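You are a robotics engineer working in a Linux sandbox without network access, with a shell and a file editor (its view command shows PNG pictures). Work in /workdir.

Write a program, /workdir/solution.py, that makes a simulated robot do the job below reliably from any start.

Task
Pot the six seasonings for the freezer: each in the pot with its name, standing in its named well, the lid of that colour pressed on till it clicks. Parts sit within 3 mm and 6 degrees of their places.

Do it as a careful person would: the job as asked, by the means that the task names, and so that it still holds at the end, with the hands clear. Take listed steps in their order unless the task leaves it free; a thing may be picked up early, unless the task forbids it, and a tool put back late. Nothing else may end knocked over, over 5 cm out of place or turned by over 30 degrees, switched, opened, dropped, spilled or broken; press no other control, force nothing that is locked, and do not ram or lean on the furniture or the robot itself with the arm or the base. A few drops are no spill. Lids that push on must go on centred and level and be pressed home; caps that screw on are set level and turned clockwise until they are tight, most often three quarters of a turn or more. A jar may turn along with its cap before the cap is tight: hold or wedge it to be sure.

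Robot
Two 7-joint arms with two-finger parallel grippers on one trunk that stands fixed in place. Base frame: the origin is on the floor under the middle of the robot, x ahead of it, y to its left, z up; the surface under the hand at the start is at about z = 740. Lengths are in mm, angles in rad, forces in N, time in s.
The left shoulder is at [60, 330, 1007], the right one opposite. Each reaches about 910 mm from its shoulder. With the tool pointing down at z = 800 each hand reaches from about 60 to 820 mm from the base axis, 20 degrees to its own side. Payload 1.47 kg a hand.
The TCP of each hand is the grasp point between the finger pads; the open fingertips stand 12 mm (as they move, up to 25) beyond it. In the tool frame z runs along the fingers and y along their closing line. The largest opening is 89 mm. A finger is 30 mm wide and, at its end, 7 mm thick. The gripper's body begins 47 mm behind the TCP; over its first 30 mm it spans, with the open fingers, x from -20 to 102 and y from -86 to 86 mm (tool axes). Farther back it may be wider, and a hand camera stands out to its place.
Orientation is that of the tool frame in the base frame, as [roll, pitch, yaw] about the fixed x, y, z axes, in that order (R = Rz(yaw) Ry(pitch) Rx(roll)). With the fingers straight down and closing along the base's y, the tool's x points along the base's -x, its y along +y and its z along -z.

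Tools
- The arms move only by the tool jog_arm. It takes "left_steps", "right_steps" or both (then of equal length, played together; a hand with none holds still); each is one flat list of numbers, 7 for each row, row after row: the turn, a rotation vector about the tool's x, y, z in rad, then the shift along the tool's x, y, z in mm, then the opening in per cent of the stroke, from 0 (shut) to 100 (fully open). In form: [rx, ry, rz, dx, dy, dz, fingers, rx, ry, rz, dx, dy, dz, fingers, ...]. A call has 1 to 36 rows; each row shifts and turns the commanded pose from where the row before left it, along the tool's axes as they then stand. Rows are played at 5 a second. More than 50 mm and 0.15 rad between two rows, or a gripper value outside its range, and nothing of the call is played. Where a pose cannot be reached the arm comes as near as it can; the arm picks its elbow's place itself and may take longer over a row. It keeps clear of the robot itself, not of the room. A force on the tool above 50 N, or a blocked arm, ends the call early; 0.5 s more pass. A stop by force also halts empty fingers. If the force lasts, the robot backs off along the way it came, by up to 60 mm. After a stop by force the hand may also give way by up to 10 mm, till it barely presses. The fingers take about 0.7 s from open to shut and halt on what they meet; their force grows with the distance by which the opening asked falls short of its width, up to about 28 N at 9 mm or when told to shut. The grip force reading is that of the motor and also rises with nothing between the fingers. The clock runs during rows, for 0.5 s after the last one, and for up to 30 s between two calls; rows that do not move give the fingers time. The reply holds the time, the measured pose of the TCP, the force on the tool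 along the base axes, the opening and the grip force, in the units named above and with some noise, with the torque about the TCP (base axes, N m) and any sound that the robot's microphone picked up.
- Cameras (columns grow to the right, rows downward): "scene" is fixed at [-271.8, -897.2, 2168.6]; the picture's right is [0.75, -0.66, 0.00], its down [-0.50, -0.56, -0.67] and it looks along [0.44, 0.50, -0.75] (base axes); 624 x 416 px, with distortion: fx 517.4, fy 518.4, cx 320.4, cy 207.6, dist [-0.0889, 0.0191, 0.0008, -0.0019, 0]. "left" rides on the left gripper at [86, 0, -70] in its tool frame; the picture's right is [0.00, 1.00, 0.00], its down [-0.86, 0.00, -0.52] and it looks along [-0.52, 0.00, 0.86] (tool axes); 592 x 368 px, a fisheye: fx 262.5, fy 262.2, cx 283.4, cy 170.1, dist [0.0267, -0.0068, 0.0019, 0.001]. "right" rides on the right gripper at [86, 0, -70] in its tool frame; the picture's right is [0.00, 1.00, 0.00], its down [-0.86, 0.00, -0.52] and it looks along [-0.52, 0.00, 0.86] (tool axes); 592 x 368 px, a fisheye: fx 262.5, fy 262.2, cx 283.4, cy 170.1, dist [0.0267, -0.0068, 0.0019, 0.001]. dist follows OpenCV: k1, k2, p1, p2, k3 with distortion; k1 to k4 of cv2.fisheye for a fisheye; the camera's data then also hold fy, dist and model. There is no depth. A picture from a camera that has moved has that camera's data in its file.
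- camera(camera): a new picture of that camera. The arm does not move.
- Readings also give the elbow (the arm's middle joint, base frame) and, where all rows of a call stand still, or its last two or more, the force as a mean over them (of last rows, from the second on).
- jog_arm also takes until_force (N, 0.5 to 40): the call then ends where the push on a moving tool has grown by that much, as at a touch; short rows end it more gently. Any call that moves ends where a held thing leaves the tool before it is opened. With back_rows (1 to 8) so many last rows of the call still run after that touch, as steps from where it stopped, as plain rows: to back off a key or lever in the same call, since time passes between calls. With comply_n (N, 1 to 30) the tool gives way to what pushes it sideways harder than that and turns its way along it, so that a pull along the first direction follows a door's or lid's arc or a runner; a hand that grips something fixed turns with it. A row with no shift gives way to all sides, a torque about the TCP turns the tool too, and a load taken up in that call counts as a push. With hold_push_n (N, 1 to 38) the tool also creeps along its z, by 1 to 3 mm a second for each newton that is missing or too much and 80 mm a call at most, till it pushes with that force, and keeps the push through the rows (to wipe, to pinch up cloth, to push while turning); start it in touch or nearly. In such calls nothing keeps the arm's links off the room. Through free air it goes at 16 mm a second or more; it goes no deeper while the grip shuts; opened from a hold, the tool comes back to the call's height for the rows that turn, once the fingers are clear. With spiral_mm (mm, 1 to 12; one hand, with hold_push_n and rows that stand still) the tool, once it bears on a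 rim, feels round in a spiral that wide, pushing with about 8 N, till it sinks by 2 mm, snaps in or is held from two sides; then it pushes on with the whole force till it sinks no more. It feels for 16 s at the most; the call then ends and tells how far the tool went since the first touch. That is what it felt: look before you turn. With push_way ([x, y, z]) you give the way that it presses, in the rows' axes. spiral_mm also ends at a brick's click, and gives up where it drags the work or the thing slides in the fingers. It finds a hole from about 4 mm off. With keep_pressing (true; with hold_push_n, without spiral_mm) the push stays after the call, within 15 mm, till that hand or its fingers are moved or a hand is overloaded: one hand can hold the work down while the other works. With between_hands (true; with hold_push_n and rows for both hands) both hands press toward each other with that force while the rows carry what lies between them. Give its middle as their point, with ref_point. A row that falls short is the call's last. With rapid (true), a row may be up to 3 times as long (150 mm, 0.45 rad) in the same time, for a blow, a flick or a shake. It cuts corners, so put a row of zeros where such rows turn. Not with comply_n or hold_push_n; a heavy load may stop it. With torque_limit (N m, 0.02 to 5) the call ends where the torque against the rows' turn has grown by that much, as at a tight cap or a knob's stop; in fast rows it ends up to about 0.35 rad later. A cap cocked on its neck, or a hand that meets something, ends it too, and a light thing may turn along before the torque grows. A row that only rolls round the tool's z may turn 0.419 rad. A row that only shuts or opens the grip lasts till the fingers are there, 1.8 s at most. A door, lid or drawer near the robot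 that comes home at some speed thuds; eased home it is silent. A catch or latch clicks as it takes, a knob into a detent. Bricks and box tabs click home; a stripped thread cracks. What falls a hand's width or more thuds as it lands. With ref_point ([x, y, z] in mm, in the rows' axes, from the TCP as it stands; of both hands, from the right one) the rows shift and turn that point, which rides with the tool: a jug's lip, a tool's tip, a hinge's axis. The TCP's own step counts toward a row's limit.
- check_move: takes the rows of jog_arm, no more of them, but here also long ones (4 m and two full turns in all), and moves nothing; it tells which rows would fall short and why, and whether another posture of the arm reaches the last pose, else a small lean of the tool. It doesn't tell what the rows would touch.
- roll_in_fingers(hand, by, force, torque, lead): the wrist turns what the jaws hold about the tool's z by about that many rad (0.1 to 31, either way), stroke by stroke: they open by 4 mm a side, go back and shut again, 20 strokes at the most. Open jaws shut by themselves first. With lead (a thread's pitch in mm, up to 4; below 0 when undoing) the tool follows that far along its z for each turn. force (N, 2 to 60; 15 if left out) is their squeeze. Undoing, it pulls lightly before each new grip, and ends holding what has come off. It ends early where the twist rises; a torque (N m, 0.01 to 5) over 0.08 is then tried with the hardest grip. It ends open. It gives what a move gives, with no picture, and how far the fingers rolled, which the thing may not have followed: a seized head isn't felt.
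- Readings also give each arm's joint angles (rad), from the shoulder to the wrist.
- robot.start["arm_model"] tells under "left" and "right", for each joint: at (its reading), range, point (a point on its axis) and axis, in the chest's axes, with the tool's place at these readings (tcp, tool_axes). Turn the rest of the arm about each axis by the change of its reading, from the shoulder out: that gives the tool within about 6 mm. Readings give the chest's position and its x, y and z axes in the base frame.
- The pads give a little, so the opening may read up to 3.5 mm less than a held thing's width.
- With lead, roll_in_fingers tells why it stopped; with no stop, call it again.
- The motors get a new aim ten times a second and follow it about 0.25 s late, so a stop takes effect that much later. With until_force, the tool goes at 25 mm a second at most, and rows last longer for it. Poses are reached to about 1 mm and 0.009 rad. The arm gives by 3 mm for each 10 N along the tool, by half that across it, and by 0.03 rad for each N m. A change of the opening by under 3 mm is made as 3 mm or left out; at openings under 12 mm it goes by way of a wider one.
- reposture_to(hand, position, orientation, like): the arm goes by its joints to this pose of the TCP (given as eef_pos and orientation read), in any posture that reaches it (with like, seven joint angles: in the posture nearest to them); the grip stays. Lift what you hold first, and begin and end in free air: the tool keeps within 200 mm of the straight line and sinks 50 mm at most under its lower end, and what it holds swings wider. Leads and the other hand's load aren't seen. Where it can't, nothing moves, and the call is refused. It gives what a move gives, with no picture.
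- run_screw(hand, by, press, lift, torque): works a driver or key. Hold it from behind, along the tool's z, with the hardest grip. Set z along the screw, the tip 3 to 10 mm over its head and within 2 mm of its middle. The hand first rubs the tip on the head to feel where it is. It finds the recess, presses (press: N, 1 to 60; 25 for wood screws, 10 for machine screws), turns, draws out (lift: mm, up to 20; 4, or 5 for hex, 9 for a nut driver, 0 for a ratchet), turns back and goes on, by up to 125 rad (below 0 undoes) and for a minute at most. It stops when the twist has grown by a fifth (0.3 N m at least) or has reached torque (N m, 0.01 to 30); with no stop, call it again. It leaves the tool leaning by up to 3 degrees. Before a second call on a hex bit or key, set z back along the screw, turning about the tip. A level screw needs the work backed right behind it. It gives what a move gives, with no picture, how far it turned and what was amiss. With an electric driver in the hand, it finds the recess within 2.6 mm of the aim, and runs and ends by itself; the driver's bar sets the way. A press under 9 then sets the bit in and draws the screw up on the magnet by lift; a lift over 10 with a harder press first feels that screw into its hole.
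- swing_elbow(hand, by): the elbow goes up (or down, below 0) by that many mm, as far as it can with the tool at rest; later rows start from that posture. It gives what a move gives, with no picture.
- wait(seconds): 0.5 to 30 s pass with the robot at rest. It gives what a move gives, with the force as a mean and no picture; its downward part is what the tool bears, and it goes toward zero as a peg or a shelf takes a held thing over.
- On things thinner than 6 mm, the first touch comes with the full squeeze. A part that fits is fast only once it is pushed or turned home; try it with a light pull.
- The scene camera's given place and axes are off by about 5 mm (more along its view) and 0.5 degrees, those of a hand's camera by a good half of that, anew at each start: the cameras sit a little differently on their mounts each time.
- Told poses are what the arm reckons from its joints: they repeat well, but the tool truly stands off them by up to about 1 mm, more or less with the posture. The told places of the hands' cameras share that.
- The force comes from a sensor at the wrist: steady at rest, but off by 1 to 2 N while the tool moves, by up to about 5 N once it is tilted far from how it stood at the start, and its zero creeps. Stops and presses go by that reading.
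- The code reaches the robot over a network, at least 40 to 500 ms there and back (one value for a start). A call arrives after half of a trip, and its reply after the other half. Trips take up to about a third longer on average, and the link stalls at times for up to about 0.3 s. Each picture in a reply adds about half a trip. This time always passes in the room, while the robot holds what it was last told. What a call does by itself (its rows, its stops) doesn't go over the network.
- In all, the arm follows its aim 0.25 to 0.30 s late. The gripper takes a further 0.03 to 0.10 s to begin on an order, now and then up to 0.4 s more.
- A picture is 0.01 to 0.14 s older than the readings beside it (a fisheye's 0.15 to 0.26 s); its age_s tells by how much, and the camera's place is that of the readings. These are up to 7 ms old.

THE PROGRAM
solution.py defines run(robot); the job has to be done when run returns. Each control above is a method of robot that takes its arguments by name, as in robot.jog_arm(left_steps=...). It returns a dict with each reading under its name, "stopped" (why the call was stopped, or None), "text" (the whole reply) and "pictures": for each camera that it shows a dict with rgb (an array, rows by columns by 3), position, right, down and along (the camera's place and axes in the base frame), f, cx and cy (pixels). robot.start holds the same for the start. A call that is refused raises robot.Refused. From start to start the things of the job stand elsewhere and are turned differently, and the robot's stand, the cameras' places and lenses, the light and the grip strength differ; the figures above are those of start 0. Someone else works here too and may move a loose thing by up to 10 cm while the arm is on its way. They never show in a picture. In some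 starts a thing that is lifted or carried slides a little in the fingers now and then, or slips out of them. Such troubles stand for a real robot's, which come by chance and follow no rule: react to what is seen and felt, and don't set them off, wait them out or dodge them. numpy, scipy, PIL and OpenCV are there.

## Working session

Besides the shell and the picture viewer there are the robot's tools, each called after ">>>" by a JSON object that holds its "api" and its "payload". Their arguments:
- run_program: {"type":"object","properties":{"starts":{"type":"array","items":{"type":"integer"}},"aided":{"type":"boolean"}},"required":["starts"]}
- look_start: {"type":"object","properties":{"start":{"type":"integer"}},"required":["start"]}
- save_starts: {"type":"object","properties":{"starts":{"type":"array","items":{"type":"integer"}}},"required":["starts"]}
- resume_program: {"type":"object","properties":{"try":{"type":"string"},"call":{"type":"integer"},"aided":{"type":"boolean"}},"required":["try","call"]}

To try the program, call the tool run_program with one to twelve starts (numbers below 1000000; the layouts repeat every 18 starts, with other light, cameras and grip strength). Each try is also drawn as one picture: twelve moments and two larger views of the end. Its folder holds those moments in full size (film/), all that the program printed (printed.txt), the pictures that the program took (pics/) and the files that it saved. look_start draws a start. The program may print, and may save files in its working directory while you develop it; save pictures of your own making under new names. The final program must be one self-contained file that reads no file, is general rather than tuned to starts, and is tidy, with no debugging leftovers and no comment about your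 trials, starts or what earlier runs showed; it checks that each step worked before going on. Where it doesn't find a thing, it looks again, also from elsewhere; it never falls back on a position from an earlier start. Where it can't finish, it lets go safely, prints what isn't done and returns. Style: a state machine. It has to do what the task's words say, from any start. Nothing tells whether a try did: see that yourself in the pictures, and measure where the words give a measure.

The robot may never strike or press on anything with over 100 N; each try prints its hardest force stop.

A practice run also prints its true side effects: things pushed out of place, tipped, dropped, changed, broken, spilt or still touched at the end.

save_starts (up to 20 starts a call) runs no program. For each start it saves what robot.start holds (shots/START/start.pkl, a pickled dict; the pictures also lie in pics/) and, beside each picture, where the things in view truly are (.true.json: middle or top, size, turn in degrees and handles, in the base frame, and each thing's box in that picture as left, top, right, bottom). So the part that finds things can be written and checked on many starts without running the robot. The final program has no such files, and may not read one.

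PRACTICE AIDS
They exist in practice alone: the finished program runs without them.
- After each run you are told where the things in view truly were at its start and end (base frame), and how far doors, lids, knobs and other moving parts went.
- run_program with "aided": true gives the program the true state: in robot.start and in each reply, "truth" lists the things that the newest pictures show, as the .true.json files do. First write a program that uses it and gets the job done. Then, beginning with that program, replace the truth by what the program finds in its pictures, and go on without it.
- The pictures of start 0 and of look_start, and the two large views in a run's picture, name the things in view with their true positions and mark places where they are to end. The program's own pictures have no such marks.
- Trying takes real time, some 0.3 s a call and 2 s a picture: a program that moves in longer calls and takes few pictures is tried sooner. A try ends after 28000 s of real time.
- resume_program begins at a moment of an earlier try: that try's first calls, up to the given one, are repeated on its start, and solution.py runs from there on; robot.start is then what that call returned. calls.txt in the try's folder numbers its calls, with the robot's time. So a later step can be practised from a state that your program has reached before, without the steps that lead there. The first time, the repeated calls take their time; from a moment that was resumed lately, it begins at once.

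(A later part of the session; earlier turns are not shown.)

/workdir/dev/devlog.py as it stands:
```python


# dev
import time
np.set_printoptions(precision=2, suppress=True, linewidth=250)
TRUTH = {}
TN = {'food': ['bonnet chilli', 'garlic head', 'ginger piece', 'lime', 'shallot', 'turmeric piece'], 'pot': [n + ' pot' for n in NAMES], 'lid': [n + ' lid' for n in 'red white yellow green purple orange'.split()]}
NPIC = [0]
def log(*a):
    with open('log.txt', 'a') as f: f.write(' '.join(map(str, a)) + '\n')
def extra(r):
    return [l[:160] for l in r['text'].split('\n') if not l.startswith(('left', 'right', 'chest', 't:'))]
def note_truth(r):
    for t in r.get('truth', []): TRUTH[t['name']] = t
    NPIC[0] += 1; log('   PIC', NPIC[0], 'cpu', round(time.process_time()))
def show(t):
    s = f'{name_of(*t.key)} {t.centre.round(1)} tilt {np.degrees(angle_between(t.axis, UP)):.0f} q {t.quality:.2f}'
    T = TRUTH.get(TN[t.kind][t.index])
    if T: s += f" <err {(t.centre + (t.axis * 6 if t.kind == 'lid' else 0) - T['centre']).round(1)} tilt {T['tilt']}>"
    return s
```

```bash
cd /workdir; cat > tmp/lg.sh <<'E'
# lg.sh run startpattern nlines [filter]
f=/workdir/runs/$1/log.txt; n=$(grep -n "$2" $f | head -1 | cut -d: -f1); tail -n +$n $f | grep -vE "${4:-xxxx}" | sed -E "s/'push_way.*\}//; s/\[\"stopped in row.*changed by.*/STOP/; s/\{'until_force': 5\}/UF/; s/ +/ /g" | cut -c1-230 | head -$3
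E
bash tmp/lg.sh 011_start0 'approach shallot pot' 44 'PIC|\{\}'; echo; bash tmp/lg.sh 011_start7 'approach turmeric pot' 34 'PIC|\{\}'; for s in 0 4 7 10; do grep -E '   held.* pot ' runs/011_start$s/log.txt | sed -E 's/ +/ /g' | cut -c1-200 | awk '!/^$/' | head -12; done
```

```text
approach shallot pot
 plan left 0.0 True [528.86 241.81 797.07] [ 0.01 0. -1. ] 0.97
 alone shallot pot [528.3 242.2 778. ] tilt 1 q 0.63 <err [-0.7 0.2 1. ] tilt 0> joint shallot pot [528.8 242.4 777. ] tilt 1 q 0.68 <err [-0.2 0.4 -0. ] tilt 0>
grasp shallot pot
 plan left 0.0 True [528.41 242.26 796.97] [ 0.02 0.01 -1. ] 0.97
 jog left 10 UF [528.41 242.26 796.97] err [-0.21 0.24 0.13] F [0.5, 0.2, 0.2] w 74.0 t 163.2 []
carry shallot pot
 plan 0.0 True [444.48 43.03 813.83] [-0. -0. -1.] 0.9
align shallot pot
 held [ 0.32 0. 20.83] [ 0. -0. -1.] -> [-5.89 0.34 27.49] [ 0.08 -0. -1. ] shallot pot [449.4 45.4 863.3] tilt 5 q 0.29 <err [ 5.4 2.4 -5.7] tilt 2> [46. 63. 56. 55. 5. 52.]
 rack [491.38 44.2 1.97] 0.76
lower shallot pot
 jog left 12 UF [441.09 41.34 813.89] err [ 0.01 -0.14 14.31] F [0.9, 0.4, 0.3] w 53.3 t 173.0 STOP
 touched True high 7.3
!! it came down on an edge
recover shallot pot
carry shallot pot
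 plan 0.0 True [441.09 41.34 820.89] [-0.08 -0.02 -1. ] 0.91
align shallot pot
 held [-5.89 0.34 27.49] [ 0.08 -0. -1. ] -> [-5.65 0.26 27.41] [ 0.08 -0. -1. ] shallot pot [443.6 43.5 863.4] tilt 0 q 0.24 <err [ 4.6 1.5 -5.6] tilt 6> [52. 65. 60. 59. 7. 56.]
 rack [491.16 43.94 1.93] 0.78
lower shallot pot
 jog left 12 UF [440.99 41.23 813.78] err [-0.09 0.37 14.12] F [0.8, 0.3, 0.3] w 53.3 t 180.9 STOP
 touched True high 7.1
!! it came down on an edge
recover shallot pot
carry shallot pot
 plan 0.0 True [440.99 41.23 820.78] [-0.08 -0.02 -1. ] 0.91
align shallot pot
 held [-5.65 0.26 27.41] [ 0.08 -0. -1. ] -> [-5.79 0.26 27.54] [ 0.08 -0. -1. ] shallot pot [444.3 43. 863. ] tilt 0 q 0.24 <err [ 5.3 2. -6. ] tilt 6> [53. 66. 61. 60. 8. 57.]
 rack [491.05 44.3 1.93] 0.78
lower shallot pot
 jog left 12 UF [440.82 41.57 813.93] err [ 0.68 0.33 14.07] F [0.9, 0.7, 0.6] w 53.3 t 189.1 STOP
 touched True high 7.1
!! it came down on an edge
recover shallot pot
carry shallot pot
 plan 0.0 True [440.82 41.57 820.93] [-0.08 -0.02 -1. ] 0.91
align shallot pot
 held [-5.79 0.26 27.54] [ 0.08 -0. -1. ] -> [-5.76 0.27 27.49] [ 0.08 -0. -1. ] shallot pot [444.2 44. 862.8] tilt 0 q 0.23 <err [ 5.2 2. -6.2] tilt 6> [57. 72. 65. 64. 8. 61.]
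 rack [491.09 44.17 1.94] 0.79
lower shallot pot
 jog left 12 UF [440.87 41.42 813.88] err [ 0.53 0.28 14.02] F [0.4, 0.7, -0.3] w 53.3 t 197.0 STOP
 touched True high 7.0

approach turmeric pot
 plan left 0.0 True [650.54 368.86 796.48] [ 0.02 0.01 -1. ] 2.29
 alone turmeric pot [650.4 368.4 777.5] tilt 1 q 0.56 <err [-1.6 -1.6 0.5] tilt 0> joint turmeric pot [650.4 368.6 777.3] tilt 1 q 0.68 <err [-1.6 -1.4 0.3] tilt 0>
grasp turmeric pot
 plan left 0.0 True [650.51 368.24 797.3 ] [-0. 0.02 -1. ] 2.29
 jog left 10 UF [650.51 368.24 797.3 ] err [ 0.19 -0.34 0.5 ] F [0.4, 0.1, -0.1] w 74.1 t 217.2 []
carry turmeric pot
 plan 0.0 True [473.62 -94.37 814.41] [ 0. -0. -1.] 2.37
align turmeric pot
 held [-0.53 0. 21.4 ] [ 0. -0. -1.] -> [-2.03 0.87 23.86] [ 0.02 -0. -1. ] turmeric pot [472.8 -93.6 865.9] tilt 0 q 0.41 <err [-1.2 1.4 -1.1] tilt 1> [ 22. 158. 33. 187. 268. 1.]
 rack [516.67 -4.2 2.52] 0.68
lower turmeric pot
 jog left 12 UF [474.44 -95.81 809.89] err [ 1.06 0.81 16.01] F [0.4, 1.7, -0.2] w 52.8 t 231.1 STOP
 touched True high 9.0
!! it came down on an edge
recover turmeric pot
carry turmeric pot
 plan 0.0 True [474.44 -95.81 816.89] [ 0. -0.02 -1. ] 2.37
align turmeric pot
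 held [-2.03 0.87 23.86] [ 0.02 -0. -1. ] -> [-2.66 0.91 24.41] [ 0.02 -0. -1. ] turmeric pot [472.8 -94.3 865.7] tilt 0 q 0.40 <err [-1.2 1.7 -2.3] tilt 2> [ 22. 157. 33. 187. 268. 1.]
 rack [517.12 -4.57 2.43] 0.68
lower turmeric pot
 jog left 12 UF [474.81 -96.58 810.47] err [ 0.79 1.38 15.53] F [0.4, 1.3, 0.1] w 52.8 t 240.9 STOP
 touched True high 8.5
!! it came down on an edge
recover turmeric pot
carry turmeric pot
 plan 0.0 True [474.81 -96.58 817.47] [ 0. -0.02 -1. ] 2.37
align turmeric pot
 held [-2.66 0.91 24.41] [ 0.02 -0. -1. ] -> [-2.6 0.9 24.35] [ 0.02 -0. -1. ] turmeric pot [473.5 -95. 866.4] tilt 0 q 0.40 <err [-1.5 2. -1.6] tilt 2> [ 23. 172. 36. 202. 289. 2.]
 rack [516.72 -4.56 2.37] 0.68
lower turmeric pot
 jog left 12 UF [474.3 -96.46 810.4 ] err [ 1.1 0.96 15.8 ] F [0.8, 2.7, 0.6] w 52.8 t 250.8 STOP
 touched True high 8.8
 held [ 0.67 0. 20.74] [ 0. 0. -1.] -> [-0.75 0.1 23.27] [ 0.01 0. -1. ] chilli pot [536. 133. 867.3] tilt 1 q 0.45 <err [-0. 1. -0.7] tilt 1> [ 0. 118. 50. 137. 110. 11.]
 held [-0.01 0. 20.66] [-0. 0. -1.] -> [ 0.22 -0.23 21.07] [-0. -0. -1.] ginger pot [540.4 -42.1 870.1] tilt 1 q 0.38 <err [0.4 0.9 0.1] tilt 1> [ 44. 45. 0. 47. 141. 16.]
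 held [ 0.32 0. 20.83] [ 0. -0. -1.] -> [-5.89 0.34 27.49] [ 0.08 -0. -1. ] shallot pot [449.4 45.4 863.3] tilt 5 q 0.29 <err [ 5.4 2.4 -5.7] tilt 2> [46. 63. 56. 55. 5. 52.]
 held [-5.89 0.34 27.49] [ 0.08 -0. -1. ] -> [-5.65 0.26 27.41] [ 0.08 -0. -1. ] shallot pot [443.6 43.5 863.4] tilt 0 q 0.24 <err [ 4.6 1.5 -5.6] tilt 6> [52. 65. 60. 59. 7. 56.]
 held [-5.65 0.26 27.41] [ 0.08 -0. -1. ] -> [-5.79 0.26 27.54] [ 0.08 -0. -1. ] shallot pot [444.3 43. 863. ] tilt 0 q 0.24 <err [ 5.3 2. -6. ] tilt 6> [53. 66. 61. 60. 8. 57.]
 held [-5.79 0.26 27.54] [ 0.08 -0. -1. ] -> [-5.76 0.27 27.49] [ 0.08 -0. -1. ] shallot pot [444.2 44. 862.8] tilt 0 q 0.23 <err [ 5.2 2. -6.2] tilt 6> [57. 72. 65. 64. 8. 61.]
 held [-5.76 0.27 27.49] [ 0.08 -0. -1. ] -> [-5.44 0.14 27.22] [ 0.08 -0. -1. ] shallot pot [443.5 43.6 863. ] tilt 0 q 0.24 <err [ 4.5 1.6 -6. ] tilt 6> [44. 57. 52. 50. 7. 49.]
 held [-5.44 0.14 27.22] [ 0.08 -0. -1. ] -> [-5.45 0.14 27.22] [ 0.08 -0. -1. ] shallot pot [443.2 42.5 863. ] tilt 0 q 0.24 <err [ 5.2 1.5 -6. ] tilt 6> [51. 65. 59. 58. 7. 56.]
 held [-5.45 0.14 27.22] [ 0.08 -0. -1. ] -> [-5.42 0.12 27.2 ] [ 0.08 0. -1. ] shallot pot [443.8 43.5 863.5] tilt 0 q 0.24 <err [ 4.8 1.5 -5.5] tilt 6> [50. 63. 58. 56. 7. 54.]
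 held [-5.42 0.12 27.2 ] [ 0.08 0. -1. ] -> [-0.76 0.82 22.37] [ 0. -0. -1.] shallot pot [471. 227.1 868.7] tilt 4 q 0.39 <err [ 0. 1.1 -0.3] tilt 6> [64. 60. 70. 76. 6. 64.]
 held [-0.16 -0. 20.36] [ 0. -0. -1.] -> [-0.59 0.61 22.21] [ 0.01 0. -1. ] turmeric pot [446.7 -44.3 868.5] tilt 0 q 0.44 <err [ 0.7 1.7 -0.5] tilt 2> [ 13. 118. 27. 146. 199. 0.]
 held [ 0.06 0. 20.93] [-0. 0. -1.] -> [-0.46 0.09 22.24] [ 0.01 0. -1. ] lime pot [441.2 131.9 867.2] tilt 0 q 0.43 <err [ 0.2 0.9 -0.8] tilt 1> [94. 57. 37. 1. 93. 70.]
 held [ 0.11 -0. 21.28] [ 0. 0. -1.] -> [-0.56 -0.7 23.28] [ 0. -0. -1.] turmeric pot [ 399.2 -161. 867.3] tilt 0 q 0.40 <err [ 2.2 -1. -1.7] tilt 1> [ 18. 185. 44. 214. 290. 4.]
 held [ 0.73 -0. 20.3 ] [ 0. 0. -1.] -> [-0.4 -0.96 22.46] [ 0.02 0. -1. ] chilli pot [492.1 15.4 869.5] tilt 1 q 0.42 <err [ 2.1 -0.6 -0.5] tilt 1> [ 0. 137. 60. 155. 117. 14.]
 held [-0.63 -0. 20.43] [-0. 0. -1.] -> [-1.1 -0.9 23.28] [ 0. 0. -1.] lime pot [396.2 14.1 868.4] tilt 1 q 0.45 <err [ 2.2 0.1 -1.6] tilt 1> [105. 71. 39. 0. 107. 77.]
 held [ 0.23 0. 20.1 ] [-0. 0. -1.] -> [-1.34 -0.55 22.53] [-0.01 -0. -1. ] shallot pot [399.3 -73.3 869. ] tilt 1 q 0.39 <err [ 2.3 0.7 -1. ] tilt 2> [66. 90. 82. 86. 5. 73.]
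 held [-0.35 -0. 20.42] [ 0. 0. -1.] -> [-3.03 -0.59 22.24] [-0.01 -0. -1. ] garlic pot [492.2 -69.5 869.1] tilt 1 q 0.42 <err [ 1.2 1.5 -0.9] tilt 3> [34. 0. 28. 26. 28. 32.]
 held [-10.75 -0. 17.71] [ 0.43 0. -0.9 ] -> [-12.5 -0.36 19.48] [ 0.44 0. -0.9 ] chilli pot [ 493.5 -159.8 868.5] tilt 1 q -2.06 <err [ 4.5 -175.8 75.5] tilt 0> [99. 99. 99. 99. 99. 99.]
 held [ 0.03 -0. 20.09] [ 0. -0. -1.] -> [-1.64 0.97 22.06] [ 0.03 -0. -1. ] garlic pot [565.1 -0.6 868.6] tilt 1 q 0.40 <err [ 0.1 0.4 -0.4] tilt 0> [36. 0. 28. 25. 30. 33.]
 held [-0.57 -0. 21.02] [-0. -0. -1.] -> [-2.48 0.89 21.95] [ 0.01 -0. -1. ] chilli pot [560.8 88. 868.6] tilt 0 q 0.42 <err [-0.2 1. -1.4] tilt 1> [ 2. 84. 41. 100. 66. 12.]
 held [ 0.22 -0. 20.72] [ 0. 0. -1.] -> [-0.75 0.87 23.21] [ 0.01 -0. -1. ] shallot pot [468.5 -5.6 867.3] tilt 0 q 0.35 <err [-1.5 0.4 -0.7] tilt 1> [62. 59. 69. 75. 4. 62.]
 held [-0.53 0. 21.4 ] [ 0. -0. -1.] -> [-2.03 0.87 23.86] [ 0.02 -0. -1. ] turmeric pot [472.8 -93.6 865.9] tilt 0 q 0.41 <err [-1.2 1.4 -1.1] tilt 1> [ 22. 158. 33. 187. 268. 1.]
 held [-2.03 0.87 23.86] [ 0.02 -0. -1. ] -> [-2.66 0.91 24.41] [ 0.02 -0. -1. ] turmeric pot [472.8 -94.3 865.7] tilt 0 q 0.40 <err [-1.2 1.7 -2.3] tilt 2> [ 22. 157. 33. 187. 268. 1.]
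 held [-2.66 0.91 24.41] [ 0.02 -0. -1. ] -> [-2.6 0.9 24.35] [ 0.02 -0. -1. ] turmeric pot [473.5 -95. 866.4] tilt 0 q 0.40 <err [-1.5 2. -1.6] tilt 2> [ 23. 172. 36. 202. 289. 2.]
 held [-2.6 0.9 24.35] [ 0.02 -0. -1. ] -> [-2.61 0.91 24.36] [ 0.02 -0. -1. ] turmeric pot [472.2 -94.8 865.6] tilt 0 q 0.41 <err [-1.8 1.2 -2.4] tilt 2> [ 23. 166. 34. 196. 280. 1.]
 held [-2.61 0.91 24.36] [ 0.02 -0. -1. ] -> [-2.64 0.91 24.38] [ 0.02 -0. -1. ] turmeric pot [473.5 -95.2 866.3] tilt 0 q 0.39 <err [-1.5 1.8 -1.7] tilt 2> [ 22. 164. 34. 194. 277. 1.]
 held [-2.64 0.91 24.38] [ 0.02 -0. -1. ] -> [-2.58 0.93 24.35] [ 0.02 -0. -1. ] turmeric pot [472.8 -94.2 866.3] tilt 0 q 0.40 <err [-1.2 1.8 -1.7] tilt 2> [ 22. 157. 32. 186. 267. 1.]
 held [-2.58 0.93 24.35] [ 0.02 -0. -1. ] -> [-2.59 0.86 24.33] [ 0.02 0. -1. ] turmeric pot [474.1 -95. 866.1] tilt 0 q 0.39 <err [-0.9 2. -1.9] tilt 2> [ 22. 159. 33. 189. 271. 1.]
 held [-2.59 0.86 24.33] [ 0.02 0. -1. ] -> [-1.6 1.09 23.41] [ 0.02 0. -1. ] turmeric pot [589.5 182.4 867.7] tilt 0 q 0.42 <err [-1.5 0.4 -1.3] tilt 2> [ 26. 197. 41. 226. 325. 3.]
 held [-5.36 0. 20.51] [ 0.21 -0. -0.98] -> [-6.3 0.71 22.65] [ 0.23 -0. -0.97] ginger pot [566.4 -89.9 867.2] tilt 1 q 0.49 <err [-1.6 0.1 -0.8] tilt 1> [ 65. 75. 0. 69. 209. 24.]
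 held [ 0.51 0. 21.04] [ 0. -0. -1.] -> [-0.73 0.73 22.5 ] [ 0.01 -0. -1. ] lime pot [497.2 180.5 867.6] tilt 0 q 0.44 <err [ 0.2 1.5 -1.4] tilt 1> [119. 89. 46. 1. 116. 83.]
 held [ 0.01 -0. 20.51] [-0. 0. -1.] -> [ 0.17 -0.57 11.55] [ 0.23 0. -0.97] garlic pot [496.7 4.6 879.6] tilt 13 q 0.00 <err [ 3.7 -531.4 106.6] tilt 26> [52. 5. 45. 38. 33. 49.]
 held [-0.51 0. 21.02] [-0. -0. -1.] -> [-1.78 0.55 22.82] [-0. 0. -1.] chilli pot [592.5 181.3 867.7] tilt 0 q 0.44 <err [ 0.5 1.3 -1.3] tilt 1> [ 0. 112. 49. 122. 97. 13.]
 held [ 0.39 0. 21.17] [-0. 0. -1.] -> [-1. 0.76 23.57] [-0. 0. -1.] shallot pot [498.2 94.1 867.3] tilt 0 q 0.22 <err [ 0.2 1.1 -0.7] tilt 2> [82. 82. 89. 95. 9. 83.]
 held [ 4.76 -0. 19.83] [-0.21 0. -0.98] -> [ 2.72 0.26 22.51] [-0.2 -0. -0.98] garlic pot [592.8 93.5 867.3] tilt 0 q 0.32 <err [ 0.8 1.5 -0.7] tilt 1> [34. 0. 29. 27. 22. 33.]
 held [ 5.94 0. 20.21] [-0.21 -0. -0.98] -> [ 5.45 0.8 21.54] [-0.2 -0. -0.98] ginger pot [589.5 4.6 866.9] tilt 0 q 0.36 <err [-0.5 1.6 -1.1] tilt 1> [107. 119. 2. 94. 305. 44.]
```

```bash
cd /workdir && ls && wc -l dev/*.py && cat build.sh && cat dev/v1.py
```

```text
build.sh
dev
pics
runs
shots
solution.py
start0
tmp
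   86 dev/collect.py
   20 dev/devlog.py
  380 dev/v1.py
  200 dev/v2.py
  201 dev/v3.py
  155 dev/v4.py
  345 dev/v5.py
 1387 total
#!/bin/bash
# build.sh dev|final
cd /workdir
if [ "$1" = final ]; then cat dev/v[0-9].py | grep -v '#DEV' > solution.py; else cat dev/v[0-9].py dev/devlog.py > solution.py; fi
python -c "import ast;ast.parse(open('solution.py').read())" && wc -l solution.py
"""Pot six seasonings: pots into their wells, seasonings into the pots, lids pressed on.

Everything is found in the hand cameras' pictures, by fitting the parts' round outlines to
edges and naming them by colour. Lengths are in mm, angles in rad, in the base frame.
"""
import copy
import itertools
from collections import Counter
from dataclasses import dataclass, replace

import cv2
import numpy as np
from scipy.spatial.transform import Rotation

UP = np.array([0.0, 0.0, 1.0])
NAMES = ('chilli', 'garlic', 'ginger', 'lime', 'shallot', 'turmeric')
KINDS = ('pot', 'food', 'lid')
PARTS = list(itertools.product(KINDS, range(len(NAMES))))

# The work place. Wells are listed in the order of NAMES, in the rack's own axes.
TABLE, BOARD, PLATE, RIM = 740.0, 752.0, 768.0, 818.0
SEATS = {'pot': 793.0, 'food': 786.0, 'lid': 820.0}
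BOARD_HALF = np.array([165.0, 430.0])
RACK_MIDDLE, RACK_HALF = np.array([-4.6, 0.0]), np.array([98.0, 135.0])
WELL_GRID = np.array([(x, y, 0.0) for x in (47, -47) for y in (88, 0, -88)])
WELL_RINGS = [(30.0, 16.0), (30.0, 0.0), (27.0, 0.0)]
POTTED_RINGS = [(30.0, 16.0), (30.0, 0.0), (27.7, 46.0), (27.0, 32.5)]
LIDDED_RINGS = [(30.0, 16.0), (30.0, 0.0), (29.0, 52.0)]
CARD_HALF, CARD_HEIGHT, CARD_LEAN = 212.0, 300.0, 0.49

# Colours in the order of NAMES, as CIE lightness, chroma and hue in degrees.
WELL_COLOURS = [(36, 46, 34), (55, 6, 90), (58, 52, 85), (38, 34, 136), (31, 29, -46), (47, 51, 52)]
LABEL_COLOURS = [(41, 53, 40), (63, 9, 85), (58, 55, 84), (48, 44, 128), (35, 25, -22), (56, 57, 58)]
LID_COLOURS = [(48, 67, 34), (92, 3, 90), (83, 70, 95), (59, 54, 138), (45, 54, -47), (65, 64, 60)]
FOOD_COLOURS = [(40, 63, 36), (76, 12, 80), (48, 36, 66), (49, 52, 123), (27, 25, 24), (49, 62, 54)]
FOOD_RADII = [(17, 14), (17, 15), (15, 11), (17.5, 17), (16.5, 16.5), (14, 9.5)]

# A hand camera's place and axes in the tool frame, and how far it may sit off them.
CAMERA_PLACE = np.array([86.0, 0.0, -70.0])
CAMERA_AXES = np.array([[0, -0.8559, -0.5171], [1, 0, 0], [0, -0.5171, 0.8559]])
MOUNT_SPREAD = np.array([2.5, 2.5, 5.0, 0.004, 0.004, 0.004])
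CONTRASTS = np.array([[0.35, 0.35, 0.35], [1.4, 0, -1.4], [0.8, -1.6, 0.8]], np.float32)
SPOT_STEP = 6

# The gripper: its axes when it points down, its stroke, and its body and wrist as boxes.
DOWNWARD = np.diag([-1.0, 1.0, -1.0])
STROKE = 88.7
BODY_BOXES = np.array([((-20, -86, -77), (102, 86, -47)), ((-50, -65, -280), (125, 65, -77))], float)

# Handling: heights of the TCP, the gap for a close look, and the tool's pitch against a held thing.
CARRY, HIGH, STAND_OFF = 890.0, 915.0, 75.0
PITCHES = {'pot': (0, 12, 25, 38, 50, 62, 75, 87), 'food': (0, 12, 24, 36), 'lid': (0, 8, 16, 24, 33)}
DIRECT_PITCH = {'pot': np.radians(42), 'food': np.pi, 'lid': np.radians(11)}
MOST_LEAN = np.radians(55)
MOST_SETBACKS = 7


# ---------------------------------------------------------------- geometry

def turn(vector):
    return Rotation.from_rotvec(vector).as_matrix()


def unit(vector):
    return vector / np.linalg.norm(vector, axis=-1, keepdims=True)


def length(vector):
    return np.linalg.norm(vector, axis=-1)


def angle_between(first, second):
    return np.arctan2(length(np.cross(first, second)), (first * second).sum(axis=-1))


def swing(first, second):
    """The shortest turn that takes one unit vector onto another."""
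    return turn(unit(np.cross(first, second) + 1e-12) * angle_between(first, second)[..., None])


def circle(count):
    angles = np.arange(count) * 2 * np.pi / count
    return np.stack([np.cos(angles), np.sin(angles), 0 * angles], axis=1)


def tilted(degrees, count):
    """Axes that lean from upright by an angle, all round."""
    return circle(count) * np.sin(np.radians(degrees)) + UP * np.cos(np.radians(degrees))


def across(axes):
    """Two unit vectors square to each axis."""
    first = unit(np.cross(axes, [0.6, 0.48, 0.64]) + 1e-9)
    return first, np.cross(axes, first)


def grid(centre, half_x, half_y, step):
    xs, ys = np.arange(-half_x, half_x + 1, step), np.arange(-half_y, half_y + 1, step)
    return centre + np.stack([*np.meshgrid(xs, ys, indexing='ij'), np.zeros((len(xs), len(ys)))], axis=-1)


def ring_points(rings, centres, axes, count):
    """Points of rings (radius, height) round poses: poses x rings x count x 3."""
    frames = np.stack([*across(axes), axes], axis=1).astype(np.float32)
    local = np.concatenate([circle(count) * radius + UP * height for radius, height in rings]).astype(np.float32)
    return (local @ frames + centres[:, None].astype(np.float32)).reshape(len(centres), len(rings), count, 3)


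@dataclass
class Flat:
    """The place and turn of something that stands level."""
    x: float
    y: float
    yaw: float

    def to_base(self, points):
        return points @ turn(UP * self.yaw).T + [self.x, self.y, 0]

    def to_own(self, points):
        return (points - [self.x, self.y, 0]) @ turn(UP * self.yaw)


@dataclass
class Pose:
    """The tool's place and axes, or arrays of them."""
    pos: np.ndarray
    rot: np.ndarray

    @property
    def way(self):
        return self.rot[..., 2]

    def shifted(self, by):
        return Pose(self.pos + by, self.rot)

    def backed(self, by):
        return self.shifted(-self.way * np.asarray(by)[..., None])

    def at_least(self, height):
        return self.shifted(UP * np.maximum(height - self.pos[..., 2:], 0))

    def to_base(self, points):
        return points @ np.swapaxes(self.rot, -1, -2) + self.pos[..., None, :]

    def one(self, number):
        return Pose(self.pos[number], self.rot[number])


def stacked(poses):
    return Pose(np.array([pose.pos for pose in poses]), np.array([pose.rot for pose in poses]))


def finger_reach(width):
    """How far the fingertips stand beyond the TCP at an opening."""
    return float(np.interp(width, [18, 35, 56, 72, 89], [25, 24.3, 21.6, 17.8, 12]))


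def finger_boxes(width):
    """The fingers and their links as boxes (low corner, high corner) in the tool frame."""
    tip, half = finger_reach(width), width / 2
    boxes = []
    for thick, back, front in ((7, 18, 0), (15, 50, 18), (42, 80, 46)):
        boxes.append(((-15, half, tip - back), (15, half + thick, tip - front)))
        boxes.append(((-15, -half - thick, tip - back), (15, -half, tip - front)))
    return np.array(boxes, float)


def corners(boxes):
    return np.array([list(itertools.product(*box.T)) for box in boxes])


def climb(score, start, spread, blurs, crowd=64):
    """Maximise score(trials, blur) by an evolution strategy, from blurred to sharp pictures."""
    random = np.random.default_rng(0)
    mean, shape = np.array(start, float), np.diag(np.square(spread))
    weights = np.log(crowd // 5 + 0.5) - np.log(np.arange(1, crowd // 5 + 1))
    weights /= weights.sum()
    for blur in blurs:
        steps = random.standard_normal((crowd // 2, len(mean))) @ np.linalg.cholesky(shape).T
        steps = np.concatenate([steps, -steps])
        best = steps[np.argsort(-score(mean + steps, blur))[:len(weights)]]
        mean = mean + weights @ best
        shape = 0.5 * shape + 0.5 * (best.T * weights) @ best
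    return mean, float(score(mean[None], blurs[-1])[0])


# ---------------------------------------------------------------- pictures

def sample(image, spots):
    """The image's values at pixels given as column + 1j * row."""
    flat = np.zeros(-(-(spots.size + 1) // 512) * 512, np.complex64)
    flat[:spots.size] = spots.ravel()
    values = cv2.remap(image, flat.view(np.float32).reshape(-1, 512, 2), None, cv2.INTER_LINEAR)
    return values.reshape(-1, *image.shape[2:])[:spots.size].reshape(spots.shape + image.shape[2:])


class View:
    """A hand camera's picture with its pose, its lens, its colours and its oriented edges."""

    def __init__(self, picture, mount, width):
        self.lens = picture
        told = Rotation.from_matrix(np.array([picture[key] for key in ('right', 'down', 'along')]).T).as_matrix()
        self.tool = Pose(picture['position'] - told @ CAMERA_AXES.T @ CAMERA_PLACE, told @ CAMERA_AXES.T)
        self.pos, self.rot = picture['position'] + told @ mount[:3], told @ turn(mount[3:])
        rgb = picture['rgb'].astype(np.float32)
        self.lab = cv2.cvtColor(rgb / 255, cv2.COLOR_RGB2Lab)
        self.free = self.unhidden(width)
        smooth = cv2.GaussianBlur(rgb @ CONTRASTS.T, (0, 0), 0.6)
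        slope = (cv2.Scharr(smooth, cv2.CV_32F, 1, 0) + 1j * cv2.Scharr(smooth, cv2.CV_32F, 0, 1)) / 32
        doubled = (slope ** 2).sum(axis=2)
        power = np.abs(doubled) + 1e-6
        strength = power ** 1.5 / (power + 25)
        doubled *= self.free * strength / power / (cv2.GaussianBlur(strength, (0, 0), 2.0) + 5)
        self.edge_maps = {0: np.dstack([doubled.real, doubled.imag, self.free]).astype(np.float32)}
        self.busy = cv2.GaussianBlur(np.dstack([np.abs(doubled), self.free]).astype(np.float32), (0, 0), 14)

    def unhidden(self, width):
        """1 where the picture shows the room, 0 on the gripper and outside the lens."""
        rows, cols = np.indices(self.lab.shape[:2])
        down, right = (rows - self.lens['cy']) / self.lens['fy'], (cols - self.lens['cx']) / self.lens['f']
        free = ((down < 0.56) & (np.hypot(down, right) < 1.08)).astype(np.uint8)
        for box in corners(finger_boxes(width) + [[-1], [1]]):
            self.blank(free, self.tool.to_base(box))
        return cv2.erode(free, np.ones((3, 3), np.uint8), borderValue=0).astype(np.float32)

    def blank(self, image, points):
        spots = self.project(points.reshape(-1, 3))
        cv2.fillConvexPoly(image, cv2.convexHull(np.stack([spots.real, spots.imag], 1).round().astype(np.int32)), (0, 0, 0))

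    def without(self, bodies):
        """This view with the parts left out that some bodies (clouds of points) cover."""
        view, free = copy.copy(self), self.free.copy()
        for body in bodies:
            if (unit(body.reshape(-1, 3) - self.pos) @ self.rot[:, 2]).min() > 0.1:
                self.blank(free, body)
        view.free, view.edge_maps = free, {0: self.edge_maps[0] * free[..., None]}
        return view

    def project(self, points):
        """Pixels, as column + 1j * row, of points in the base frame."""
        x, y, z = self.rot.T.astype(np.float32) @ (points.reshape(-1, 3) - self.pos.astype(np.float32)).astype(np.float32).T
        radius = np.sqrt(x * x + y * y) + 1e-6
        angle = np.arctan2(radius, z)
        square = angle * angle
        k1, k2, k3, k4 = (float(k) for k in self.lens['dist'][:4])
        scale = angle * (1 + square * (k1 + square * (k2 + square * (k3 + square * k4)))) / radius
        spots = np.empty(len(x), np.complex64)
        spots.real = self.lens['f'] * scale * x + (self.lens['cx'] - 0.5)
        spots.imag = self.lens['fy'] * scale * y + (self.lens['cy'] - 0.5)
        return spots.reshape(points.shape[:-1])

    def shows(self, points, within=430):
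        """Which points are in the picture, near enough and not behind the gripper."""
        return (sample(self.free, self.project(points)) > 0.5) & (length(points - self.pos) < within)

    def colours(self, points):
        return sample(self.lab, self.project(points))[self.shows(points)]

    def support(self, curves, blur):
        """Mean edge strength along closed curves, and the share of them that is in sight."""
        if blur not in self.edge_maps:
            self.edge_maps[blur] = cv2.GaussianBlur(self.edge_maps[0], (0, 0), blur)
        spots = self.project(curves)
        way = np.square(np.roll(spots, 1, axis=-1) - np.roll(spots, -1, axis=-1))
        found = sample(self.edge_maps[blur], spots)
        along = -(found[..., 0] * way.real + found[..., 1] * way.imag) / (np.abs(way) + 1e-9)
        return along.mean(axis=(-1, -2)), found[..., 2].mean(axis=(-1, -2))


def purest(pixels):
    """The middle colour of the third of the pixels that haze, glare and print have paled least."""
    away = np.hypot(pixels[:, 1] - 5, pixels[:, 2] - 18)
    return np.median(pixels[away >= np.percentile(away, 65)], axis=0)


def colour_misfit(colour, palette):
    """Squared distance, in usual deviations, of a colour from each of a palette."""
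    light, a, b = colour
    lights, chromas, hues = np.array(palette, float).T
    turned = (a + 1j * b) * np.exp(-1j * np.radians(hues))
    lit = chromas * (light + 16) / (lights + 16)
    paler = turned.real - np.clip(turned.real, np.minimum(chromas, lit), np.maximum(chromas, lit))
    return ((light - lights) / 15) ** 2 + (paler / (5 + 0.06 * chromas)) ** 2 + (turned.imag / (3.5 + 0.03 * chromas)) ** 2


def top_view(views, spots):
    """The mean colour that the pictures show at level spots, and where any of them does."""
    total = seen = 0
    for view in views:
        weight = view.shows(spots, 480)[..., None]
        total, seen = total + sample(view.lab, view.project(spots)) * weight, seen + weight
    return (total / np.maximum(seen, 1)).astype(np.float32), seen[..., 0] > 0


def turned_image(image, yaw):
    middle = (np.array(image.shape[1::-1]) - 1) / 2
    return cv2.warpAffine(image, cv2.getRotationMatrix2D(tuple(middle), -np.degrees(yaw), 1), image.shape[1::-1])


# ---------------------------------------------------------------- rack, board and card

def well_places(rack):
    return rack.to_base(WELL_GRID + UP * PLATE)


def search_rack(views, centre, half_x, half_y):
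    """The rack's pose that shows six rings of the right colours best, or None."""
    step = 3
    spots = grid(np.array([*centre, PLATE]), half_x, half_y, step)
    rings = WELL.score(spots.reshape(-1, 3), UP, views, 1.5, 16, 600).reshape(spots.shape[:2])
    rings = np.sqrt(np.maximum(rings, 0)).astype(np.float32)
    best, rack = 0.5, None
    for yaw in np.radians(np.arange(-90, 90, 1.5)):
        total = sum(cv2.warpAffine(rings, np.array([[1, 0, -y / step], [0, 1, -x / step]]), rings.shape[::-1])
                    for x, y, _ in WELL_GRID @ turn(UP * yaw).T) / len(WELL_GRID)
        peak = np.unravel_index(total.argmax(), total.shape)
        if total[peak] > best:
            best, rack = total[peak], Flat(*spots[peak][:2], yaw)
    return rack


def right_way_round(rack, views):
    """The rack as found or turned by half a turn, whichever has each well's colour in its place."""
    misfits = np.array([WELL.misfit(views, place, UP) for place in well_places(rack)]).clip(max=25)
    if np.trace(misfits) <= np.trace(misfits[::-1]):
        return rack
    return Flat(rack.x, rack.y, rack.yaw + np.pi)


def fit_rack(rack, views, placed, mount_spread):
    """Fit the rack's pose, and the camera's error of place and turn, to the wells and what is in them."""
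    stages = [LIDDED_RINGS if ('lid', index) in placed else POTTED_RINGS if ('pot', index) in placed else WELL_RINGS
              for index in range(len(NAMES))]
    rings = np.concatenate([ring_points(stage, (well + UP * PLATE)[None], UP[None], 20).reshape(-1, 3)
                            for stage, well in zip(stages, WELL_GRID)])

    def score(trials, blur):
        points = rings @ turn(trials[:, 2:3] * UP).transpose(0, 2, 1) + np.insert(trials[:, :2], 2, 0, axis=1)[:, None]
        total = seen = 0
        for view in views:
            local = ((points - view.pos) @ view.rot - trials[:, None, 3:6]) @ turn(trials[:, 6:])
            strength, sight = view.support((local @ view.rot.T + view.pos).reshape(len(trials), -1, 20, 3), blur)
            total, seen = total + strength, seen + sight
        return total / (seen + 0.1) - 0.001 * np.square(trials[:, 3:] / mount_spread).sum(axis=1)

    start = [rack.x, rack.y, rack.yaw, *np.zeros(6)]
    best, fit = climb(score, start, [5, 5, 0.02, *mount_spread], [3] * 8 + [1.5] * 8 + [0] * 24, 100)
    return Flat(*best[:3]), best[3:], fit


def find_board(views, rack):
    """The board's pose, from the steps in lightness at its four edges."""
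    centre, step = np.array([rack.x + 30, rack.y, BOARD]), 2
    colours, seen = top_view(views, grid(centre, 320, 600, step))
    sure = cv2.erode(seen.astype(np.uint8), np.ones((5, 5), np.uint8))
    slopes = [np.tanh(slope / 2) * sure for slope in np.gradient(colours[..., 0])]
    best = (-np.inf, None)
    for yaw in np.radians(np.arange(-15, 15.1, 0.25)):
        profiles = turned_image(slopes[0], yaw)[:, 110:-110].mean(axis=1), turned_image(slopes[1], yaw)[95:-95].mean(axis=0)
        pairs = [profile[:-int(half)] - profile[int(half):] for profile, half in zip(profiles, 2 * BOARD_HALF / step)]
        offset = [(pair.argmax() - (len(pair) - 1) / 2) * step for pair in pairs]
        if sum(pair.max() for pair in pairs) > best[0]:
            best = sum(pair.max() for pair in pairs), Flat(*Flat(*centre[:2], yaw).to_base(np.array([*offset, 0]))[:2], yaw)
    return best[1]


def find_card(views, board):
    """The middle and turn of the lower edge of the pale card behind the board, or None."""
    step, best = 3, (0.12, None)
    for yaw in board.yaw + np.radians(np.arange(-14, 14.1, 2)):
        frame = Flat(*board.to_base(np.array([BOARD_HALF[0] + 90, 0, 0]))[:2], yaw)
        spots = frame.to_base(grid(UP * TABLE, 150, 720, step))
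        colours, seen = top_view(views, spots)
        paleness = np.tanh((1.5 + 0.27 * colours[..., 0] - np.hypot(colours[..., 1], colours[..., 2])) / 3) * seen
        strips = cv2.blur(paleness.astype(np.float32), (int(2 * CARD_HALF / step), 5))
        edge = (strips[6:] - np.maximum(strips[:-6], -0.5) - 0.5) * (board.to_own(spots[3:-3])[..., 0] > BOARD_HALF[0])
        peak = np.unravel_index(edge.argmax(), edge.shape)
        if edge[peak] > best[0]:
            best = edge[peak], Flat(*spots[3:-3][peak][:2], yaw)
    return best[1]
```

```bash
cd /workdir && cat dev/v2.py
```

```text
# ---------------------------------------------------------------- pots, lids and seasonings

class Shape:
    """Something round about an axis: the rings that show as edges, and the ways it may rest."""
    blurs = (1.2,) * 6 + (0,) * 14

    def __init__(self, rings, paint, palette, outline, leaning=(), fallen=()):
        self.rings, self.paint, self.palette, self.outline = rings, paint, palette, np.array(outline, float)
        self.usual = [(0, UP)] + [(TABLE - BOARD, axis) for axis in [UP, *leaning]]
        self.fallen = [(step, axis) for step in (0, TABLE - BOARD) for axis in fallen]

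    def depth(self, axes):
        """How far the lowest point lies under the middle."""
        cos = np.asarray(axes)[..., 2, None]
        return (self.outline[:, 0] * np.sqrt(np.maximum(1 - cos ** 2, 0)) - self.outline[:, 1] * cos).max(axis=-1)

    def curves(self, centres, axes, view, count):
        return ring_points(self.rings, centres, axes, count)

    def painted(self, centre, axis, view):
        """Points of the coloured part that face the camera."""
        rings, outward, upward = self.paint
        points = ring_points(rings, centre[None], axis[None], 30).reshape(-1, 3)
        normals = outward * unit(points - centre - np.outer((points - centre) @ axis, axis)) + upward * axis
        return points[(normals * unit(view.pos - points)).sum(axis=1) > 0.35]

    def misfit(self, views, centre, axis):
        """How far the colour at a pose lies from each of the shape's colours."""
        pixels = np.concatenate([view.colours(self.painted(centre, axis, view)) for view in views])
        return colour_misfit(purest(pixels), self.palette) if len(pixels) > 5 else np.full(len(self.palette), 99.0)

    def score(self, centres, axes, views, blur, count, within=None):
        """How well the pictures show the shape's outlines, for each of many poses."""
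        axes = np.broadcast_to(axes, centres.shape)
        total, seen = np.zeros(len(centres)), np.zeros(len(centres))
        for view in views:
            shown = np.flatnonzero(view.shows(centres, within)) if within else np.arange(len(centres))
            for part in (shown[start:start + 1000] for start in range(0, len(shown), 1000)):
                strength, sight = view.support(self.curves(centres[part], axes[part], view, count), blur)
                total[part] += strength
                seen[part] += sight
        return total / (seen + 0.3)

    def play(self, axis):
        """The shifts and tilts by which a first guess is usually off, one to a row."""
        return np.block([[np.diag([2.5, 2.5, 2.0]), np.zeros((3, 3))], [np.zeros((2, 3)), 0.09 * np.array(across(axis))]])

    def fit(self, views, centre, axis, play=None, blurs=None, count=24):
        """The pose near a guess that the pictures show best: middle, axis and score."""
        play = self.play(axis) if play is None else np.array(play)
        views = [view for view in views if view.shows(centre + 15 * circle(4)).any()]

        def poses(trials):
            moved = trials @ play
            return centre + moved[..., :3], unit(axis + moved[..., 3:])

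        def score(trials, blur):
            centres, axes = poses(trials)
            sunk = np.maximum(TABLE - 1.5 - centres[:, 2] + self.depth(axes), 0)
            return self.score(centres, axes, views, blur, count) - 0.02 * sunk - 0.001 * np.square(trials).sum(axis=1)

        best, fit = climb(score, np.zeros(len(play)), np.ones(len(play)), blurs or self.blurs)
        return *poses(best), fit

    def guesses(self, views, spots, step, stances):
        """Poses of the shape resting at the spots, with their scores, the likeliest first."""
        centres = np.concatenate([spots + UP * (rise + self.depth(axis)) for rise, axis in stances])
        axes = np.repeat([axis for _, axis in stances], len(spots), axis=0)
        best = np.argsort(-self.score(centres, axes, views, 2.5, 12, 430))[:max(400, len(spots) // 2)]
        centres = (centres[best, None] + grid(np.zeros(3), step / 3, step / 3, step / 3).reshape(-1, 3)).reshape(-1, 3)
        axes = np.repeat(axes[best], len(centres) // max(len(best), 1), axis=0)
        scores = self.score(centres, axes, views, self.blurs[0], 20, 430)
        order = np.argsort(-scores)
        return centres[order], axes[order], scores[order]


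class Lump(Shape):
    """A seasoning, taken as a flattened ball; its outline depends on where it is seen from."""
    blurs = (2.5,) * 5 + (1.5,) * 8

    def __init__(self, radii, colour):
        self.radii = np.array([radii[0], radii[0], radii[1]], float)
        angles = np.radians(np.arange(-90, 91, 30))
        outline = np.stack([radii[0] * np.cos(angles), radii[1] * np.sin(angles)], axis=1)
        super().__init__([(1, 0)], None, [colour], outline)

    def curves(self, centres, axes, view, count):
        ball = ring_points(self.rings, 0 * centres, unit((view.pos - centres) / self.radii), count)
        return ball * self.radii.astype(np.float32) + centres[:, None, None].astype(np.float32)

    def misfit(self, views, centre, axis):
        """Both the middle and the rim must have the colour, and the surroundings must not."""
        rims = [self.curves(centre[None], None, view, 16)[0, 0] - centre for view in views]
        zones = [np.concatenate([view.colours(centre + share * rim) for view, rim in zip(views, rims)])
                 for share in (0.4, 0.85, 1.5)]
        if min(map(len, zones)) < 6:
            return np.array([99.0])
        middle, rim = np.median(zones[0], axis=0), np.median(zones[1], axis=0)
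        step = np.median(length(zones[2] - middle))
        return np.maximum(colour_misfit(middle, self.palette), colour_misfit(rim, self.palette)) + 20 * np.exp(-(step / 8) ** 2)

    def play(self, axis):
        return np.diag([2.5, 2.5, 1.5, 0, 0, 0])[:3]

    def fit(self, *guess, **how):
        centre, axis, fit = super().fit(*guess, **how)
        return centre, axis, min(fit * 1.3, 0.7)


class Cup(Shape):
    """A pot: its rings, and the two sides of its wall as they are seen."""

    def curves(self, centres, axes, view, count):
        side = unit(np.cross(axes, view.pos - centres) + 1e-9)
        radii, heights = np.linspace(self.outline[0], self.outline[-1], count // 2).T
        radii, heights = np.concatenate([radii, -radii[::-1]]), np.concatenate([heights, heights[::-1]])
        walls = centres[:, None] + side[:, None] * radii[:, None] + axes[:, None] * heights[:, None]
        return np.concatenate([super().curves(centres, axes, view, count), walls[:, None].astype(np.float32)], axis=1)


WELL = Shape(WELL_RINGS, ([(27.3, 8)], -1, 0), WELL_COLOURS, [(30, 0), (30, 16)])
POT = Cup([(28.2, 25), (27.7, 21), (27, 7.5), (25.3, -22)], ([(27.3, 11), (27.5, 14), (27.6, 17.5)], 1, 0), LABEL_COLOURS,
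          [(25, -25), (26.5, 0), (28, 25)], [*tilted(15, 6), *tilted(29, 12)], [*tilted(87, 24), -UP])
LID = Shape([(29.1, -0.5), (8.1, 20)], ([(17, 1), (24, 1)], 0, 1), LID_COLOURS,
            [(25, -8), (29, -1), (10, 20)], [*tilted(17, 6), *tilted(33, 12)])
FOODS = [Lump(radii, colour) for radii, colour in zip(FOOD_RADII, FOOD_COLOURS)]


def shape_of(kind, index):
    return {'pot': POT, 'lid': LID, 'food': FOODS[index]}[kind]


def name_of(kind, index):
    return NAMES[index] + ('' if kind == 'food' else ' ' + kind)


@dataclass
class Thing:
    """A pot, lid or seasoning at a pose, with how plainly it was seen there and in which views."""
    kind: str
    index: int
    centre: np.ndarray
    axis: np.ndarray
    quality: float = 1.0
    views: tuple = ()

    @property
    def key(self):
        return self.kind, self.index

    @property
    def shape(self):
        return shape_of(*self.key)

    def hull(self, margin=0.0):
        """Points on the thing's outside, or a margin beyond it."""
        outline = self.shape.outline
        grown = outline + margin * np.stack([np.ones(len(outline)), np.sign(outline[:, 1])], axis=1)
        return ring_points(grown, self.centre[None], self.axis[None], 20).reshape(-1, 3).astype(float)

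    def in_tool(self, pose):
        return replace(self, centre=(self.centre - pose.pos) @ pose.rot, axis=self.axis @ pose.rot)

    def in_base(self, pose):
        return replace(self, centre=pose.pos + pose.rot @ self.centre, axis=pose.rot @ self.axis)


def recognise(guess, views, **how):
    """The thing that fits near a guess; pots and lids take the name of their colour."""
    centre, axis, fit = guess.shape.fit(views, guess.centre, guess.axis, **how)
    misfits = guess.shape.misfit(views, centre, axis)
    index = guess.index if guess.kind == 'food' else int(misfits.argmin())
    return Thing(guess.kind, index, centre, axis, fit - 0.025 * misfits.min())


def busy_spots(views, spots):
    """The spots over which the pictures show enough edges for something to lie there."""
    total = sum(sample(view.busy, view.project(spots + 20 * UP)) * view.shows(spots + 20 * UP)[:, None] for view in views)
    return spots[total[:, 0] > 0.25 * (total[:, 1] + 0.2)]


def detect(kind, index, views, spots, tries, any_way):
    """Things of a kind that the pictures show at any of the spots."""
    shape, found = shape_of(kind, index), []
    centres, axes, scores = shape.guesses(views, spots, SPOT_STEP, shape.usual + shape.fallen * any_way)
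    for _ in range(40 + tries):
        if len(found) == tries or not len(scores) or scores[0] < 0.2:
            break
        done = length(centres - centres[0]) < 12
        if shape.misfit(views, centres[0], axes[0]).min() < 12:
            found.append(recognise(Thing(kind, index, centres[0], axes[0]), views))
            done |= length(centres - found[-1].centre) < (30 if found[-1].quality > 0.5 else 9)
        centres, axes, scores = centres[~done], axes[~done], scores[~done]
    return found


def clashes(first, second):
    return length(first.centre - second.centre) < 13 * sum(1 if thing.kind == 'food' else 1.6 for thing in (first, second))
```

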